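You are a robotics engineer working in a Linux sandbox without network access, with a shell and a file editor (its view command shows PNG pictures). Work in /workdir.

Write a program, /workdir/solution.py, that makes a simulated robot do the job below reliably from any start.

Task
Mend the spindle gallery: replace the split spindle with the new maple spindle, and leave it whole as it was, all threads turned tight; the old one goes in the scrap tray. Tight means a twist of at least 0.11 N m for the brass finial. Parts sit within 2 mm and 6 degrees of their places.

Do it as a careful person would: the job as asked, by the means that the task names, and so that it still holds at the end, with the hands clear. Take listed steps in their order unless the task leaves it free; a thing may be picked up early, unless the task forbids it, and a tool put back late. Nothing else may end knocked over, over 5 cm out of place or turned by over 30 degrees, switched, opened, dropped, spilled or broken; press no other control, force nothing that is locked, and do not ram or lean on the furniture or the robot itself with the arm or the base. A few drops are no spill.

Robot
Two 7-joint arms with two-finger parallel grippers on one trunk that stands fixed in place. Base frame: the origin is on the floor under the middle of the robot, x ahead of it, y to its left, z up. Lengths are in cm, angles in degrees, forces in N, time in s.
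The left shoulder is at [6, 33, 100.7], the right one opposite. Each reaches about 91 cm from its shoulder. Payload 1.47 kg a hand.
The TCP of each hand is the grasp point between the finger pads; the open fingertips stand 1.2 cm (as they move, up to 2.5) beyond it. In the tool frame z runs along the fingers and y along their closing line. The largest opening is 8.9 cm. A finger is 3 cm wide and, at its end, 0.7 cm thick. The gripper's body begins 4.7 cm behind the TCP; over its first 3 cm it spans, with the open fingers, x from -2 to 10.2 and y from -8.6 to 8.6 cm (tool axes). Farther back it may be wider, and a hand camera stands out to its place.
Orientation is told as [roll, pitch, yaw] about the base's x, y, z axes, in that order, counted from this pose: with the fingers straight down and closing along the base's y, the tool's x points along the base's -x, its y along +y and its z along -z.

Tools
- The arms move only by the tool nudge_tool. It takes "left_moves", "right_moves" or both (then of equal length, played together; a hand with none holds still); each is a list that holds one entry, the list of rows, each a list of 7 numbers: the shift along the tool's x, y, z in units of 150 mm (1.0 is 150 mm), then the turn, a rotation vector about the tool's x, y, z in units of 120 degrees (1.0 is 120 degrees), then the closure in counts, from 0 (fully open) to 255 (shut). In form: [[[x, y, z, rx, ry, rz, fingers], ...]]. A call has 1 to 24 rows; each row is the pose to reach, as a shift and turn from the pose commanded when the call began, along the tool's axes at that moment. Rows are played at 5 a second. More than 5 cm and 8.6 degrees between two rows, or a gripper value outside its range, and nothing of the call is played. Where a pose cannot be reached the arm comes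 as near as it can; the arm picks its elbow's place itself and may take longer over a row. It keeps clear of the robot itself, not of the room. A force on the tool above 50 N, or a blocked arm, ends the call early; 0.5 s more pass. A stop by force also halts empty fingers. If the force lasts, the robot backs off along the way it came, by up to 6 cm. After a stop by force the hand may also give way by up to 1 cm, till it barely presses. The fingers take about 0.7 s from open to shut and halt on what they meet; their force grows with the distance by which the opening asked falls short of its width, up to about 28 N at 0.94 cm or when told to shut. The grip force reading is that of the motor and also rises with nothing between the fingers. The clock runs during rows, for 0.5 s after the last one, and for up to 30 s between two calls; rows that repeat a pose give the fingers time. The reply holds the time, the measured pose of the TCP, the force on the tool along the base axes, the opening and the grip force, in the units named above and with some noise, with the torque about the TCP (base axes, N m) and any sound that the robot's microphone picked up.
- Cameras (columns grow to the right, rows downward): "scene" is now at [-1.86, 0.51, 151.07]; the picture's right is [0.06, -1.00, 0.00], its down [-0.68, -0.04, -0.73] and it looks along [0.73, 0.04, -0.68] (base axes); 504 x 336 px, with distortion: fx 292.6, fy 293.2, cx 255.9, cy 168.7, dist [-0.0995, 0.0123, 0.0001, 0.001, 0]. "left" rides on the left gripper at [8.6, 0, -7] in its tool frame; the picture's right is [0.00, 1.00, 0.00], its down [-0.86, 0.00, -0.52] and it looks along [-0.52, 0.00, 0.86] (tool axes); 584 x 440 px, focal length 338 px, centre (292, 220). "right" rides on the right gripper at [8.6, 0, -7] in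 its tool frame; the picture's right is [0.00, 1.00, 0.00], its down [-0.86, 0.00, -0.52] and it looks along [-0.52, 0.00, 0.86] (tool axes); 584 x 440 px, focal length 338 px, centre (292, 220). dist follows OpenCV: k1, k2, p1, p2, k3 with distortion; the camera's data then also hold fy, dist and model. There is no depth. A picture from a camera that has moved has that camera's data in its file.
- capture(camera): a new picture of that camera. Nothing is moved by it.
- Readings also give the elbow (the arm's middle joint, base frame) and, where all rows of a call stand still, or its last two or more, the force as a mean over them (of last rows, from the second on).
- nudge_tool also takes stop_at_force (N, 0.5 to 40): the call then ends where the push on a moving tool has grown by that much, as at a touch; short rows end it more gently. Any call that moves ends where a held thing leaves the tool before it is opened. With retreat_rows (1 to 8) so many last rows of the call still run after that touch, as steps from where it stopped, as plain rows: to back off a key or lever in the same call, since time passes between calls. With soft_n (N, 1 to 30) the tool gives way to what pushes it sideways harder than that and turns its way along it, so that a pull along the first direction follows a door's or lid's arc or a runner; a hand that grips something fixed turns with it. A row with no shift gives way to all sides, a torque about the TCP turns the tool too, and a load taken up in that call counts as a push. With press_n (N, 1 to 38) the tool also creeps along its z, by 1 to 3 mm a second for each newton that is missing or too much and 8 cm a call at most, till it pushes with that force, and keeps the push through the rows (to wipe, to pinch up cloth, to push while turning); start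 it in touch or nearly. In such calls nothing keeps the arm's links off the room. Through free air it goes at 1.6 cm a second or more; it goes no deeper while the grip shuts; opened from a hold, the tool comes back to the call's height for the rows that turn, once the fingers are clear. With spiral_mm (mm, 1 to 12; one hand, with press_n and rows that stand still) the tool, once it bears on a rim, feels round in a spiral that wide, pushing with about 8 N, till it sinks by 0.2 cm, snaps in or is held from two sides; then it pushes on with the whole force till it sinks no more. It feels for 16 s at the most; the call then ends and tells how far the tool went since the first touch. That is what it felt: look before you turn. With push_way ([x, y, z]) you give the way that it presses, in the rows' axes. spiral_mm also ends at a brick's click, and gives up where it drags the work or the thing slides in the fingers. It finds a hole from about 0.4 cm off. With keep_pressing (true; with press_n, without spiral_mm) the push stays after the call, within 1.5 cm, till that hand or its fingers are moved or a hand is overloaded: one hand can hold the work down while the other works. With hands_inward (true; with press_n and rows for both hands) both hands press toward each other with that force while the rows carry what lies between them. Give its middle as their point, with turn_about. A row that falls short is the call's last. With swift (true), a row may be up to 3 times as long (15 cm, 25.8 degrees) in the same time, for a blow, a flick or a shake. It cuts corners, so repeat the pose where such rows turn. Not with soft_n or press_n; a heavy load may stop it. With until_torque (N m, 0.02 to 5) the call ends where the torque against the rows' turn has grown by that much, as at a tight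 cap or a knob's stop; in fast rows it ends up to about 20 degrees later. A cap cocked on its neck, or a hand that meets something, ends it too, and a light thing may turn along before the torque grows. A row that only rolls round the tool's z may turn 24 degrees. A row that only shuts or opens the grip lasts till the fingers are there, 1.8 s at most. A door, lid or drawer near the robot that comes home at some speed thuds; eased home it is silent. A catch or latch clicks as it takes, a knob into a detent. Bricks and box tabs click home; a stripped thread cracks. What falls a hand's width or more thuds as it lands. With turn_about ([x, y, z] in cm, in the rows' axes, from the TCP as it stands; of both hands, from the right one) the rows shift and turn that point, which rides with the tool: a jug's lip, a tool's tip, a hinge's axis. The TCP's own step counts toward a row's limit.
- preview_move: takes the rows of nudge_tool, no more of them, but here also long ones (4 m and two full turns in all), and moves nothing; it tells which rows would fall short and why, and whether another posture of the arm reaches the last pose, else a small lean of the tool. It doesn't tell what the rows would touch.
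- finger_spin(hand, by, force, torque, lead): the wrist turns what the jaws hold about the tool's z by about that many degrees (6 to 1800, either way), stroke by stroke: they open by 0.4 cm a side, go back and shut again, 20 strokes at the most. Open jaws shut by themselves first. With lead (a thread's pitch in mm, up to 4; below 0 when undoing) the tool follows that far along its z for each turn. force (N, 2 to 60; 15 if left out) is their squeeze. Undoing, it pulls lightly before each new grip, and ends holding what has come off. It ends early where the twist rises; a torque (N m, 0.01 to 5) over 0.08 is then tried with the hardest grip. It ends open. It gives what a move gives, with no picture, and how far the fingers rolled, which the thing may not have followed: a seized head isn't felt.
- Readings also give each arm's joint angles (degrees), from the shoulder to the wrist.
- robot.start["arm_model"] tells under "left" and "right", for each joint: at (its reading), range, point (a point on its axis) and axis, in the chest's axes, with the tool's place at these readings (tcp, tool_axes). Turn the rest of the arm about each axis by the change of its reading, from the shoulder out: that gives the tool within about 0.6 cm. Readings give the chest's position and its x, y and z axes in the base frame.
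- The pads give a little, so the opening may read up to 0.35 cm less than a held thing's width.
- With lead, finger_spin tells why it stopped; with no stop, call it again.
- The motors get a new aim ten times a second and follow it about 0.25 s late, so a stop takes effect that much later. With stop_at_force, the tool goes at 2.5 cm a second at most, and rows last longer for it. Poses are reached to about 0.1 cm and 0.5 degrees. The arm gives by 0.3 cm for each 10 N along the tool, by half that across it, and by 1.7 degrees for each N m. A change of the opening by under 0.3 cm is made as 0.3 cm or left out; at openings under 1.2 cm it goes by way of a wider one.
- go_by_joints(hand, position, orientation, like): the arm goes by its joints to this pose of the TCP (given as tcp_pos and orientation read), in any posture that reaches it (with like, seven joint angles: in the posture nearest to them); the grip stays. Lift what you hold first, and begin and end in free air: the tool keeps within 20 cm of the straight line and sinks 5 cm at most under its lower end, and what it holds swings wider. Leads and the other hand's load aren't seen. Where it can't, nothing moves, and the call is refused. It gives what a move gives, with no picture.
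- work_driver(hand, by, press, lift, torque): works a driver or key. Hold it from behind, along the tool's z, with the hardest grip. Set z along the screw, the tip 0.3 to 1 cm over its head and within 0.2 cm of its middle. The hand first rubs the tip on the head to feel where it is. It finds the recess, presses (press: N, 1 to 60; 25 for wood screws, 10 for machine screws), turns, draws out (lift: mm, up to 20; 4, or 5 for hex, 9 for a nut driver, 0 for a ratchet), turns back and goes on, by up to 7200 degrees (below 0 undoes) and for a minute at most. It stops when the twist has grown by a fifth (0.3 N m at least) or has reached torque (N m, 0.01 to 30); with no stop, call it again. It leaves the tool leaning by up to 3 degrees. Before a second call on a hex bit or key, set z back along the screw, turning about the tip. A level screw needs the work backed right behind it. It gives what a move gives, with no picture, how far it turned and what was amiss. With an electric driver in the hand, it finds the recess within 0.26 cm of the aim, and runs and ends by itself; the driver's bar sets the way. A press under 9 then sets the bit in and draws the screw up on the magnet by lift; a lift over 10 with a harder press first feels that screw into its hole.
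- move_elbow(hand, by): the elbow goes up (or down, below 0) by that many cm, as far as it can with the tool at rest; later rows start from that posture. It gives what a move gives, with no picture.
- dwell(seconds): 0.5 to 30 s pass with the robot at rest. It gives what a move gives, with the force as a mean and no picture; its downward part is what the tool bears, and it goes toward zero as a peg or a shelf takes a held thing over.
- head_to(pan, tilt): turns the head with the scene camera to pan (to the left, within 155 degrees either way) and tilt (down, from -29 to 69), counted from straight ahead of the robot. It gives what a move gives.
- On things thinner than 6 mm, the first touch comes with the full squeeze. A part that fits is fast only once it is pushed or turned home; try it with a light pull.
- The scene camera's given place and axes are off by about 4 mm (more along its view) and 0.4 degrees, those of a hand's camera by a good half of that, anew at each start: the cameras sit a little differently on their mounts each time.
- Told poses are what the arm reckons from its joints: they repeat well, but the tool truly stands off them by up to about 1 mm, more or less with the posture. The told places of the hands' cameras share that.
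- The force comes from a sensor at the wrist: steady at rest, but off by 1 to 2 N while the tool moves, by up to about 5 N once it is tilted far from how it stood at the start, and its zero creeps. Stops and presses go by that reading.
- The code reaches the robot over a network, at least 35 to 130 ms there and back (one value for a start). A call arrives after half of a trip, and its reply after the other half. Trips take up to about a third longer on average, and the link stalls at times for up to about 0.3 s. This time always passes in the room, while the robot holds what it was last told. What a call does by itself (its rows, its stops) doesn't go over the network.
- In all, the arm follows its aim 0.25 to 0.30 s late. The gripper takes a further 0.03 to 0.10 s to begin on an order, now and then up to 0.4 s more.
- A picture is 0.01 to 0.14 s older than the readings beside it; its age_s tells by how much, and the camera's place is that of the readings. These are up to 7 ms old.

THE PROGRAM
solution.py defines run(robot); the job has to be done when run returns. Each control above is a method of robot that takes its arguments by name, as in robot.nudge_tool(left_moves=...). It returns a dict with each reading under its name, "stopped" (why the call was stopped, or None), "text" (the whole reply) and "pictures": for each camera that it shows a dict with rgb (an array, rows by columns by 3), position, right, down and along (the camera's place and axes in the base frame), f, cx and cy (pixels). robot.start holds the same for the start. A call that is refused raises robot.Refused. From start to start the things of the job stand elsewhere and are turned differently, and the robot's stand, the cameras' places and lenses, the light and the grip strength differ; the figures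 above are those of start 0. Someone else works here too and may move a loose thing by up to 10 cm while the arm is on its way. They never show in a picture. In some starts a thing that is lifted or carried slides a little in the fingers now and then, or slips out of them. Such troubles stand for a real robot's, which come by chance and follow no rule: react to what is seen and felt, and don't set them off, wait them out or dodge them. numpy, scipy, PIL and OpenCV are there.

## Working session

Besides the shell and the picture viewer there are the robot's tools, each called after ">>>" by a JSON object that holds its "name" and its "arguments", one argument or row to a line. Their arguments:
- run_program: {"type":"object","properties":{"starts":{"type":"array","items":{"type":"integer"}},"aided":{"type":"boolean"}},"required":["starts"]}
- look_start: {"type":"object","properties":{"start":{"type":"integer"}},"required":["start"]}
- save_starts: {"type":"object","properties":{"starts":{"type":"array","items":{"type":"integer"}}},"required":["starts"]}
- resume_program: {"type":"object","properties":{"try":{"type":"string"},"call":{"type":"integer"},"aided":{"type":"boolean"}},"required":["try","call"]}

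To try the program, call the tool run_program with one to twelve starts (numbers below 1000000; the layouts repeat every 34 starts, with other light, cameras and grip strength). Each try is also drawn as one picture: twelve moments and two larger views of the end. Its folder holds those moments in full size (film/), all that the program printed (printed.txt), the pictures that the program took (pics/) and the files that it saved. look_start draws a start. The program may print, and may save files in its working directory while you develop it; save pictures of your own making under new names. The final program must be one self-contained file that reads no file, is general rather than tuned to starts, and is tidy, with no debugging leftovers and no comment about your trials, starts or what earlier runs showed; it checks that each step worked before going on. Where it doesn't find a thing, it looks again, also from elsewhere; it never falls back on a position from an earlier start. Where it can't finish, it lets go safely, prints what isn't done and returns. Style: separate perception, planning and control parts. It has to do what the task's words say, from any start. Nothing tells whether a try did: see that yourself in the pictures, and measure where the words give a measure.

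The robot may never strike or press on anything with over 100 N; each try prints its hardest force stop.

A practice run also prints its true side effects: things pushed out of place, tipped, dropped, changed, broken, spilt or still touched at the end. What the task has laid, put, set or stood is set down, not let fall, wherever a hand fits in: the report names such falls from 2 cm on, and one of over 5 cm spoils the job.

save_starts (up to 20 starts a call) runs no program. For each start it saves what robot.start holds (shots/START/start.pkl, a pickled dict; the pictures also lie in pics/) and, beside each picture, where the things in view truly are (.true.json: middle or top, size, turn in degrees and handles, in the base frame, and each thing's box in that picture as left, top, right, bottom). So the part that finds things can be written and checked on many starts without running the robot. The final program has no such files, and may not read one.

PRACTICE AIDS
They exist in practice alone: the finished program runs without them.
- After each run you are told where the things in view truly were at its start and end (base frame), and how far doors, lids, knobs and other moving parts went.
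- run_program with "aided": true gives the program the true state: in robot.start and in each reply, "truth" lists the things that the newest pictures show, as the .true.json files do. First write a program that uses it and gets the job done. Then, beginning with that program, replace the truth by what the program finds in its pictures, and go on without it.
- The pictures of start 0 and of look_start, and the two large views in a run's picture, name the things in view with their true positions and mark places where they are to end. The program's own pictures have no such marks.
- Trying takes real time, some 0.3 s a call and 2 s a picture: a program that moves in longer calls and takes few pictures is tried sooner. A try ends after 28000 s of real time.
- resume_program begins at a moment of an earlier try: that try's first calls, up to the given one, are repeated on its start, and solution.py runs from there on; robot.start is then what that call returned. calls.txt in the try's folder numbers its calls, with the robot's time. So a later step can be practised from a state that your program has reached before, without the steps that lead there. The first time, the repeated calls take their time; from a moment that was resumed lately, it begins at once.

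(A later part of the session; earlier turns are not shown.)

View /workdir/pics/a.png

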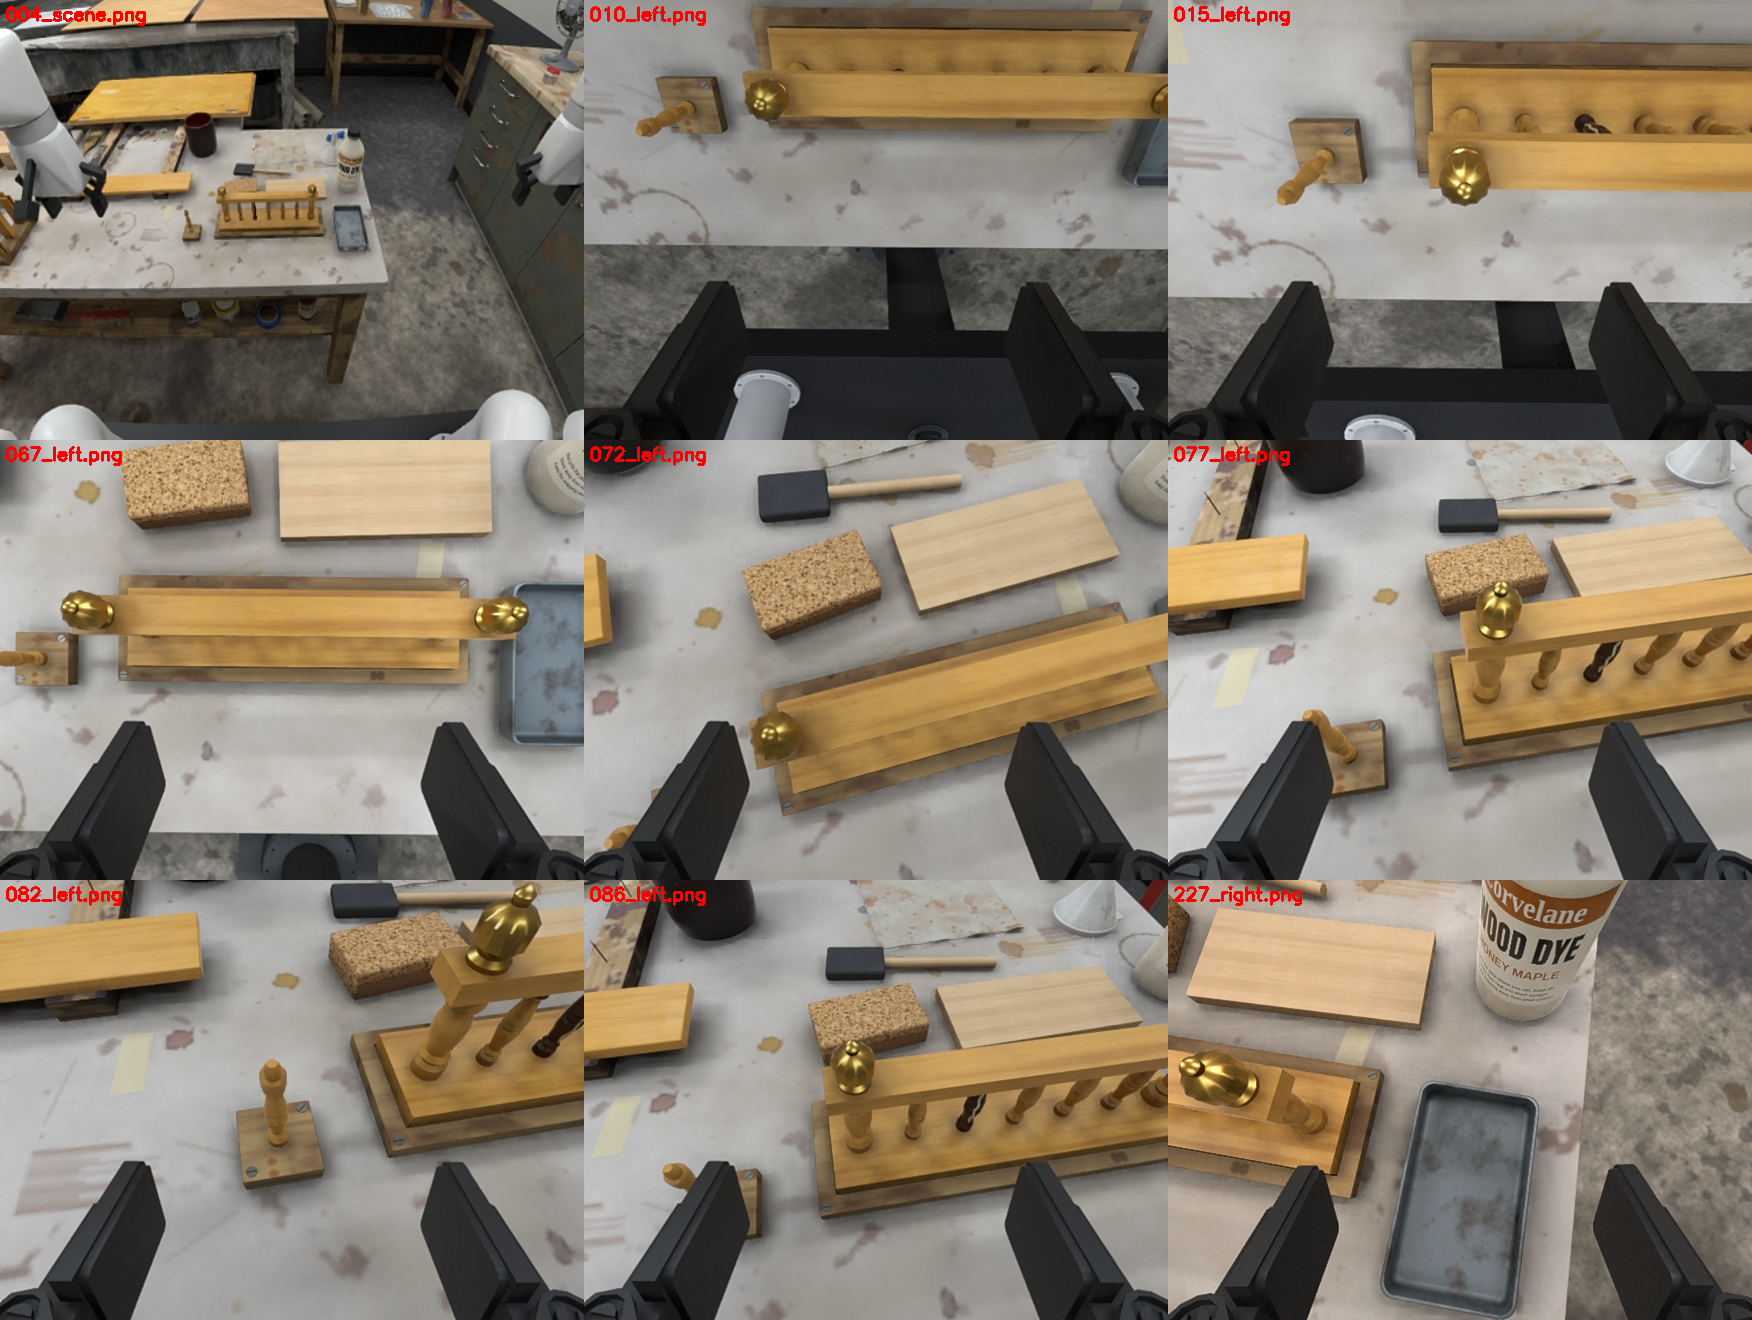

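```bash
cd /workdir && ls && cat lib.py && cat truth.py kin.py mont.py && ls runs
```

```text
body.py
kin.py
lib.py
mont.py
pics
runs
shots
solution.py
start0
truth.py
import numpy as np, cv2, json
from scipy.spatial.transform import Rotation as Rot
R0=np.diag([-1.,1.,-1.])
def ori(r,p,y): return Rot.from_euler('xyz',[r,p,y],degrees=True).as_matrix()@R0
class Arm:
    def __init__(s,robot,side,st):
        s.robot=robot; s.side=side; s.st=st; s.grip=0
    def g(s,k): return s.st['r'][s.side+'_'+k]
    @property
    def p(s): return np.array(s.g('tcp_pos'),float)
    @property
    def R(s): return ori(*s.g('orientation'))
    def call(s,rows,**kw):
        r=s.robot.nudge_tool(**{s.side+'_moves':[rows]},**kw); s.st['r']=r; return r
    def move(s,p=None,R=None,grip=None,step=3.5,astep=7.5,hold=0,**kw):
        if grip is not None: s.grip=grip
        p=s.p if p is None else np.array(p,float); R=s.R if R is None else R
        while True:
            d=s.R.T@(p-s.p); rv=Rot.from_matrix(s.R.T@R).as_rotvec(degrees=True)
            n=int(max(1,np.ceil(np.linalg.norm(d)/step),np.ceil(np.linalg.norm(rv)/astep)))
            m=min(n,24-hold)
            rows=[[*(d*k/n/15),*(rv*k/n/120),s.grip] for k in range(1,m+1)]
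            rows+= [rows[-1]]*hold
            r=s.call([[float(v) for v in x] for x in rows],**kw)
            if m==n or r['stopped']: return r
    def show(s,tag=''):
        print(tag,'t',s.st['r']['time_s'],s.g('tcp_pos'),s.g('orientation'),'F',s.g('ft_force'),'T',s.g('wrist_torque'),'w',s.g('width'),s.g('gripper_force'),'q',s.g('joint angles'),s.st['r']['stopped'])
def thing(r,name):
    return [t for t in r['truth'] if t['name']==name]
def extra(r): return [l for l in r['text'].split('\n') if not l.startswith(('left_','right_','chest','head','time'))]
def tr(robot,cam='left',names=('brass finial','gallery rail')):
    r=robot.capture(camera=cam)
    print('   ',[(t['name'][:8],t['centre'],t['yaw'],t['tilt']) for t in r['truth'] if t['name'] in names and 'centre' in t])
    return r
def Ry(a): return Rot.from_euler('y',a,degrees=True).as_matrix()
def Rx(a): return Rot.from_euler('x',a,degrees=True).as_matrix()
def Rz(a): return Rot.from_euler('z',a,degrees=True).as_matrix()
SH={'left':np.array([6,33,100.7]),'right':np.array([6,-33,100.7])}
def pose(yaw,lean=0,side=0): return Rz(yaw)@Ry(lean)@Rx(side)@R0
def like(side,p,R):
    sg=1 if side=='left' else -1
    d=np.array(p)-SH[side]; h=np.degrees(np.arctan2(d[1],d[0]))
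    yaw=np.degrees(np.arctan2(-R[0,1],R[1,1]))
    q7=(sg*(yaw-180-h)+180)%360-180
    return [-sg*h,15,0,100,0,65,q7]
def goj(A,p,R):
    e=Rot.from_matrix(R@R0).as_euler('xyz',degrees=True)
    r=A.robot.go_by_joints(hand=A.side,position=[float(v) for v in p],orientation=[float(v) for v in e],like=[float(v) for v in like(A.side,p,R)])
    A.st['r']=r; A.show('goj'); return r
def path(A,poses,hold=0,**kw):
    p0,R0_=A.cmd if getattr(A,'cmd',None) is not None else (A.p,A.R)
    rows=[[float(v) for v in (*(R0_.T@(p-p0)/15),*(Rot.from_matrix(R0_.T@R).as_rotvec(degrees=True)/120),A.grip)] for p,R in poses]
    rows+=[rows[-1]]*hold
    r=A.call(rows,**kw)
    A.cmd=None if r['stopped'] else poses[-1]
    return r
def at(c,yaw,lean=0,d=1.2):
    R=pose(yaw,lean); return np.array(c)-R@[0,0,d],R
def mf(A): return A.st['r'].get(A.side+'_mean force')
def go(A,c,yaw,lean=0,d=1.2,**kw):
    A.cmd=None
    p,R=at(c,yaw,lean,d)
    r=A.move(p,R,**kw)
    if not r['stopped']: r=A.move(p,R)
    return r
def sp(robot,cam='left'):
    r=robot.capture(camera=cam)
    print('   ',[(t['name'][:5],t['centre'],t['yaw'],t['tilt']) for t in r['truth'] if ('spindle' in t['name'] or 'gallery' in t['name']) and 'centre' in t])
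    return r
def rest(A):
    r=A.robot.dwell(seconds=0.6); A.st['r']=r; return r[A.side+'_mean force']
def one(robot,cam,name):
    r=robot.capture(camera=cam)
    return [(t['centre'],t['yaw'],t['tilt']) for t in r['truth'] if t['name']==name and 'centre' in t]
import json,pickle,numpy as np
def truth(s):
    out=[]
    for c in ('scene','left','right'):
        for t in json.load(open(f'shots/{s}/pics/000_{c}.true.json'))['things']:
            p=t.get('centre',t.get('top'))
            if not any(o['name']==t['name'] and o.get('centre',o.get('top'))==p for o in out): out.append(t)
    return out
if __name__=='__main__':
  for s in range(34):
    T=truth(s)
    d=pickle.load(open(f'shots/{s}/start.pkl','rb'))
    print('---',s,d['head pan, tilt'],d['left_tcp_pos'],d['right_tcp_pos'],d['chest position'])
    for t in sorted(T,key=lambda t:t['name']):
        if t['name']=='maple spindle': continue
        print('   ',t['name'],t.get('centre',t.get('top')),t['size'],t['yaw'],t.get('foot_top_z'))
    print('    n',sum(t['name']=='maple spindle' for t in T))
import numpy as np,pickle
from scipy.spatial.transform import Rotation as Rot
d=pickle.load(open('shots/0/start.pkl','rb'))
def fk(m,q):
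    R=np.eye(3); t=np.zeros(3); pts=[]
    for a,p,ax,v in zip(m['at'],m['point'],m['axis'],q):
        p=np.array(p); ax=np.array(ax)/np.linalg.norm(ax)
        pts.append(R@p+t)
        Q=Rot.from_rotvec(ax*np.radians(v-a)).as_matrix()
        t=R@(p-Q@p)+t; R=R@Q
    return R@np.array(m['tcp'])+t, R@np.array(m['tool_axes']).T, pts
if __name__=='__main__':
    np.set_printoptions(precision=2,suppress=True)
    for s in ('left','right'):
        p,R,pts=fk(d['arm_model'][s],[0]*7); print(p);print(R);print(np.array(pts))
import cv2,glob,numpy as np,sys
d=sys.argv[1]; sel=sys.argv[2:] 
fs=sorted(f for f in glob.glob(d+'/pics/*.png') if '000_' not in f)
if sel: fs=[fs[int(i)] for i in sel]
ims=[]
for f in fs:
    im=cv2.resize(cv2.imread(f),(584,440)); cv2.putText(im,f.split('/')[-1],(5,20),0,0.6,(0,0,255),2); ims.append(im)
c=2 if len(ims)<=4 else 3
while len(ims)%c: ims.append(ims[0]*0)
cv2.imwrite('pics/a.png',np.vstack([np.hstack(ims[i:i+c]) for i in range(0,len(ims),c)]))
002_start1
004_start0
005_start2
006_start2
007_start2
008_start2
009_start2
010_start2
011_start2
012_start2
013_start2
014_start2
015_start0
016_start2
017_start17
017_start24
017_start8
```

View /workdir/start0/pics/000_scene.png

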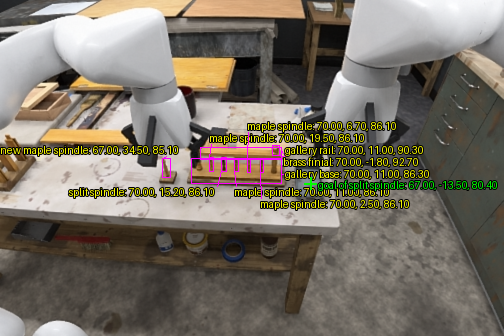

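```bash
cd /workdir && ls runs/017_start8/pics | head -80 && python3 mont.py runs/017_start8 0 1 2 3 4 5 && cat body.py && cat shots/8/pics/000_scene.true.json | head -c 3000
```

```text
000_left.json
000_left.png
000_right.json
000_right.png
000_scene.json
000_scene.png
003_scene.json
003_scene.png
009_left.json
009_left.png
014_left.json
014_left.png
018_left.json
018_left.png
023_left.json
023_left.png
028_left.json
028_left.png
032_left.json
032_left.png
037_left.json
037_left.png
042_left.json
042_left.png
047_left.json
047_left.png
051_left.json
051_left.png
056_left.json
056_left.png
060_left.json
060_left.png
065_left.json
065_left.png
070_left.json
070_left.png
075_left.json
075_left.png
080_left.json
080_left.png
084_left.json
084_left.png
089_left.json
089_left.png
099_left.json
099_left.png
111_left.json
111_left.png
123_left.json
123_left.png
135_left.json
135_left.png
146_left.json
146_left.png
157_left.json
157_left.png
169_left.json
169_left.png
185_right.json
185_right.png
189_right.json
189_right.png
194_right.json
194_right.png
198_right.json
198_right.png
202_right.json
202_right.png
207_right.json
207_right.png
211_right.json
211_right.png
216_right.json
216_right.png
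220_right.json
220_right.png
224_right.json
224_right.png
def run(robot):
    np.set_printoptions(precision=2,suppress=True)
    st={'r':robot.start}
    L=Arm(robot,'left',st); Rr=Arm(robot,'right',st)
    G=np.array([65,6,0.]); log=[]
    def cap(A):
        rest(A); r=robot.capture(camera=A.side); log.append((A.side,A.p,A.R,A.g('width'),A.g('joint angles'),r['pictures'][A.side]))
    Rr.move([40,-50,112]); L.move([40,40,112])
    robot.capture(camera='scene')
    A=L
    goj(A,[50,25,110],pose(180))
    for c,y,l in [([-4,6,106],180,0),([-2,12.8,99],180,0),([0,12.8,98],120,0),([0,12.8,98],60,0),([-3,12.8,98],10,0),([0,12.8,98],90,0),([0,12.8,98],180,0),([0,12.8,98],240,0),([0,12.8,98],300,0),
                  ([0,3,99],270,0),([0,8,101],270,0),([-8,8,101],270,0),([-6,0,102],180,31),([-2,8,98],165,45),([-8,16,95],170,62),([-9,23.5,90],170,62),([-8,12.8,96],170,62),([-5,12.8,104],170,10)]:
        go(A,G+c,y,l); cap(A)
    go(A,G+[-11,10,100],270); 
    for g in (0,110,150,175,190,215,255):
        A.move(grip=g,hold=4); go(A,G+[-11,10,82.2],270); f0=np.array(rest(A))
        cap(A)
        A.move(*at(G+[-11,10,79],270),step=0.1,stop_at_force=5); print(g,A.g('width'),A.p,np.array(rest(A))-f0)
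        go(A,G+[-11,10,82.5],270)
    A.move(grip=0); go(A,G+[-11,10,104],270); go(A,[42,45,108],200)
    A=Rr
    goj(A,[50,-25,110],pose(180))
    for c,y,l in [([-6,-8,104],180,0),([0,-12.8,98],180,0),([0,-12.8,98],120,0),([0,-12.8,98],60,0),([0,-12.8,98],180,0),([0,-12.8,98],240,0),([0,-12.8,98],300,0),([0,-12.8,98],200,25),([-6,-24.5,100],190,30),([-3,-24.5,95],190,45)]:
        go(A,G+c,y,l); cap(A)
    import pickle; pickle.dump(log,open('log.pkl','wb'))
{"time_s": 0.0, "things": [{"name": "maple spindle", "centre": [65.0, 14.5, 86.1], "size": [1.3, 1.3, 8.8], "yaw": -90.0, "tilt": 0, "foot_top_z": [81.7, 90.5], "box": [216, 159, 221, 172]}, {"name": "new maple spindle", "centre": [62.0, 29.5, 85.1], "size": [1.3, 1.3, 8.8], "yaw": -90.0, "tilt": 0, "foot_top_z": [80.7, 89.5]}, {"name": "maple spindle", "centre": [65.0, 6.0, 86.1], "size": [1.3, 1.3, 8.8], "yaw": -90.0, "tilt": 0, "foot_top_z": [81.7, 90.5], "box": [240, 159, 243, 172]}, {"name": "maple spindle", "centre": [65.0, 1.7, 86.1], "size": [1.3, 1.3, 8.8], "yaw": -90.0, "tilt": 0, "foot_top_z": [81.7, 90.5], "box": [251, 159, 255, 172]}, {"name": "maple spindle", "centre": [65.0, -2.5, 86.1], "size": [1.3, 1.3, 8.8], "yaw": -90.0, "tilt": 0, "foot_top_z": [81.7, 90.5], "box": [263, 159, 267, 172]}, {"name": "gallery rail", "centre": [65.0, 6.0, 90.3], "size": [29.2, 2.6, 1.4], "yaw": -90.0, "tilt": 0, "foot_top_z": [89.6, 91.0], "box": [199, 151, 282, 159]}, {"name": "brass finial", "centre": [65.0, 18.8, 92.7], "size": [2.3, 2.3, 3.5], "yaw": -90.0, "tilt": 0, "foot_top_z": [91.0, 94.5], "box": [201, 147, 208, 156]}, {"name": "brass finial", "centre": [65.0, -6.8, 92.7], "size": [2.3, 2.3, 3.5], "yaw": -90.0, "tilt": 0, "foot_top_z": [91.0, 94.5], "box": [274, 146, 281, 155]}, {"name": "split spindle",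 "centre": [65.0, 10.2, 86.1], "size": [1.3, 1.3, 8.8], "yaw": -90.0, "tilt": 0, "foot_top_z": [81.7, 90.5], "box": [228, 159, 233, 172]}, {"name": "scrap tray", "top": [62.0, -18.5, 80.4], "size": [8.4, 14.4], "yaw": -90.0}, {"name": "scrap tray", "centre": [62.0, -18.5, 81.2], "size": [9.0, 15.0, 2.5], "yaw": -90.0, "tilt": 0, "foot_top_z": [80.0, 82.5], "box": [293, 162, 323, 196]}]}
```

View /workdir/pics/a.png

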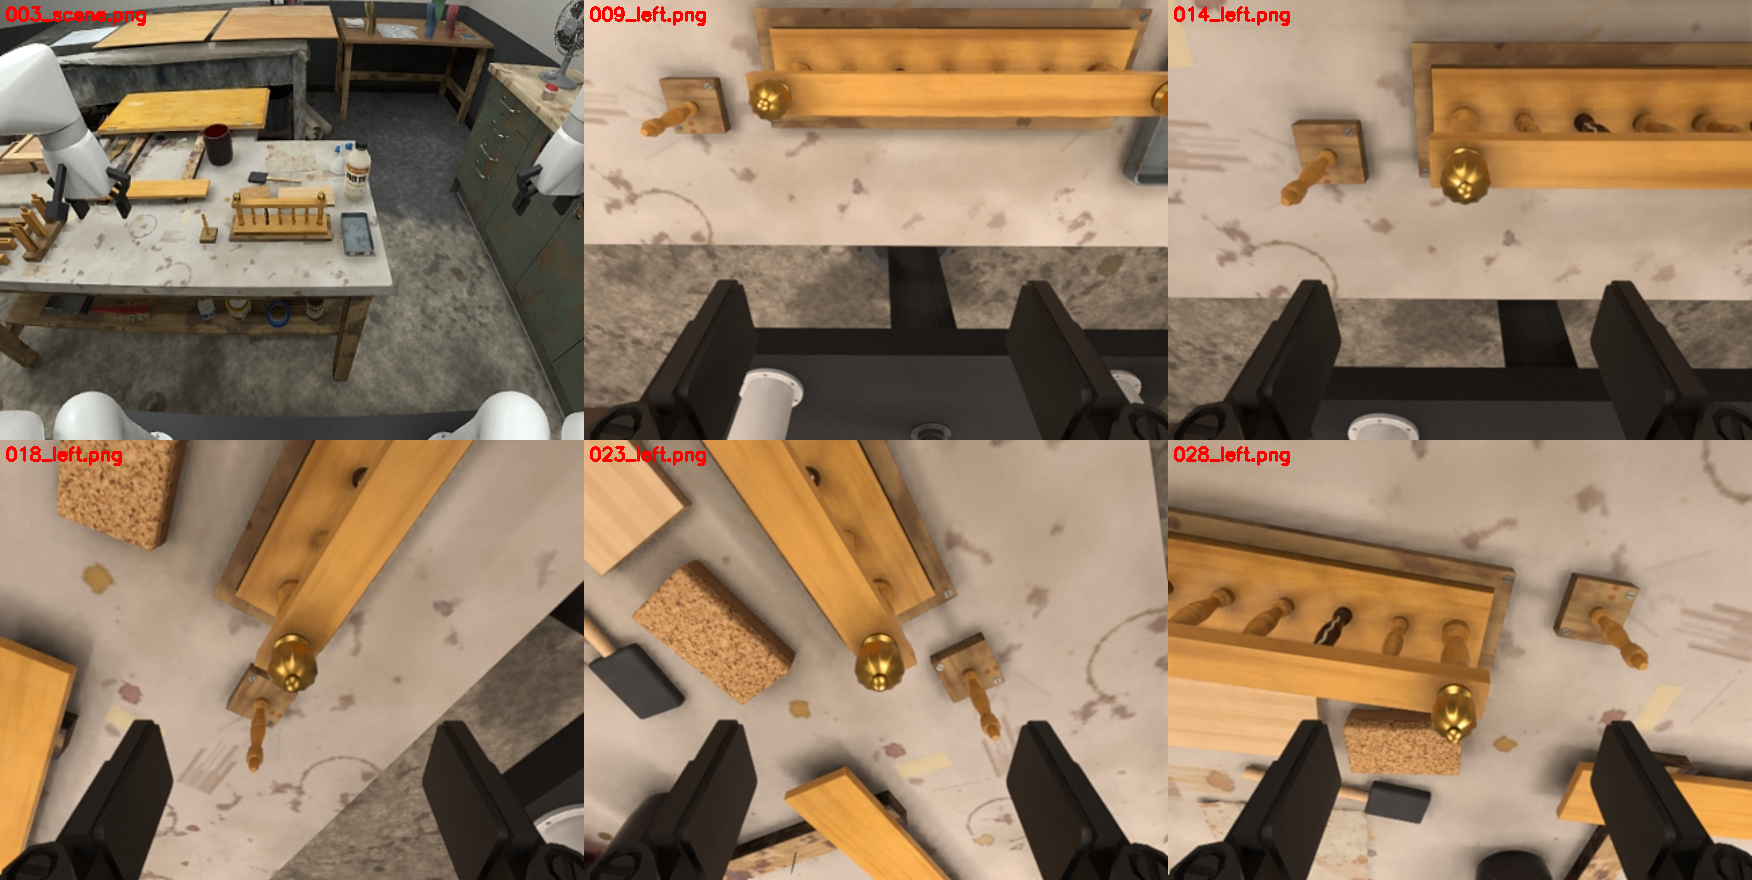

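```bash
cd /workdir && python3 mont.py runs/017_start8 10 12 13 14 15 16 26 27 34 
```

```text
(no output)
```

View /workdir/pics/a.png

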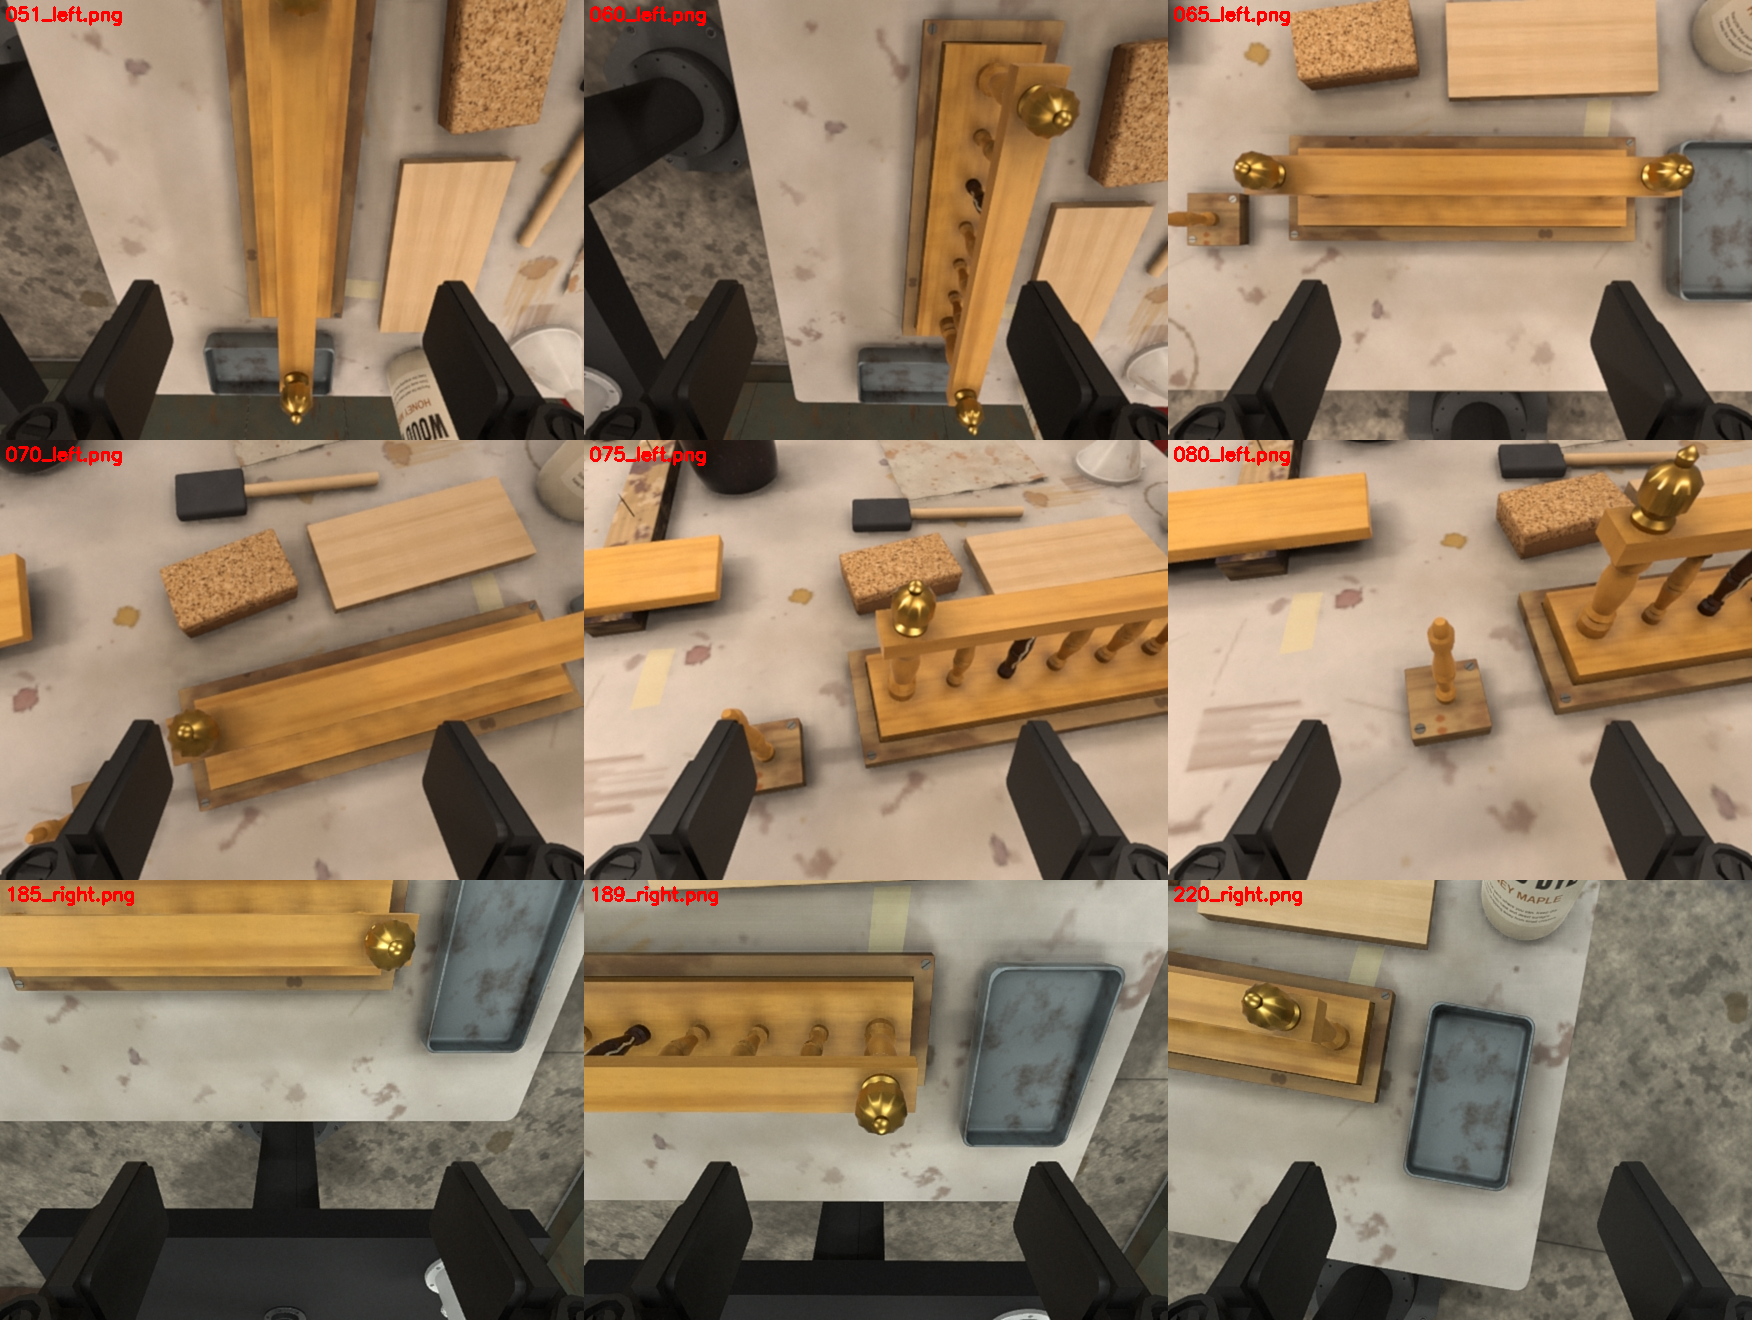

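```bash
cd /workdir && for r in 006 010 012 013 014; do echo $r; ls runs/${r}_start2/pics | grep png | tr '\n' ' '; echo; done; python3 mont.py runs/012_start2 
```

```text
006
030_left.png 034_left.png 035_right.png 037_left.png 038_right.png 040_left.png 041_right.png 
010
167_left.png 170_left.png 174_left.png 175_right.png 194_left.png 195_right.png 198_left.png 199_right.png 
012
202_right.png 212_left.png 215_left.png 218_left.png 221_left.png 225_left.png 226_right.png 240_left.png 241_right.png 247_left.png 254_left.png 261_left.png 269_left.png 276_left.png 283_left.png 290_left.png 298_left.png 302_left.png 305_left.png 
013
306_left.png 314_left.png 315_scene.png 324_left.png 326_left.png 329_left.png 336_left.png 339_left.png 343_left.png 346_left.png 349_left.png 354_left.png 361_left.png 367_left.png 374_left.png 380_left.png 383_left.png 
014
385_left.png 388_left.png 392_left.png 399_left.png 403_left.png 408_left.png 412_left.png 416_left.png 421_left.png 428_left.png 435_left.png 442_left.png 449_left.png 457_left.png 464_left.png 471_left.png 
```

```bash
cd /workdir && python3 - <<'E'
import cv2,numpy as np
fs=['006_start2/pics/034_left','006_start2/pics/040_left','010_start2/pics/174_left','010_start2/pics/194_left','012_start2/pics/215_left','012_start2/pics/221_left','012_start2/pics/240_left','013_start2/pics/326_left','013_start2/pics/339_left']
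ims=[]
for f in fs:
    im=cv2.resize(cv2.imread('runs/'+f+'.png'),(584,440)); cv2.putText(im,f,(5,20),0,0.6,(0,0,255),2); ims.append(im)
cv2.imwrite('pics/a.png',np.vstack([np.hstack(ims[i:i+3]) for i in range(0,9,3)]))
E
```

```text
(no output)
```

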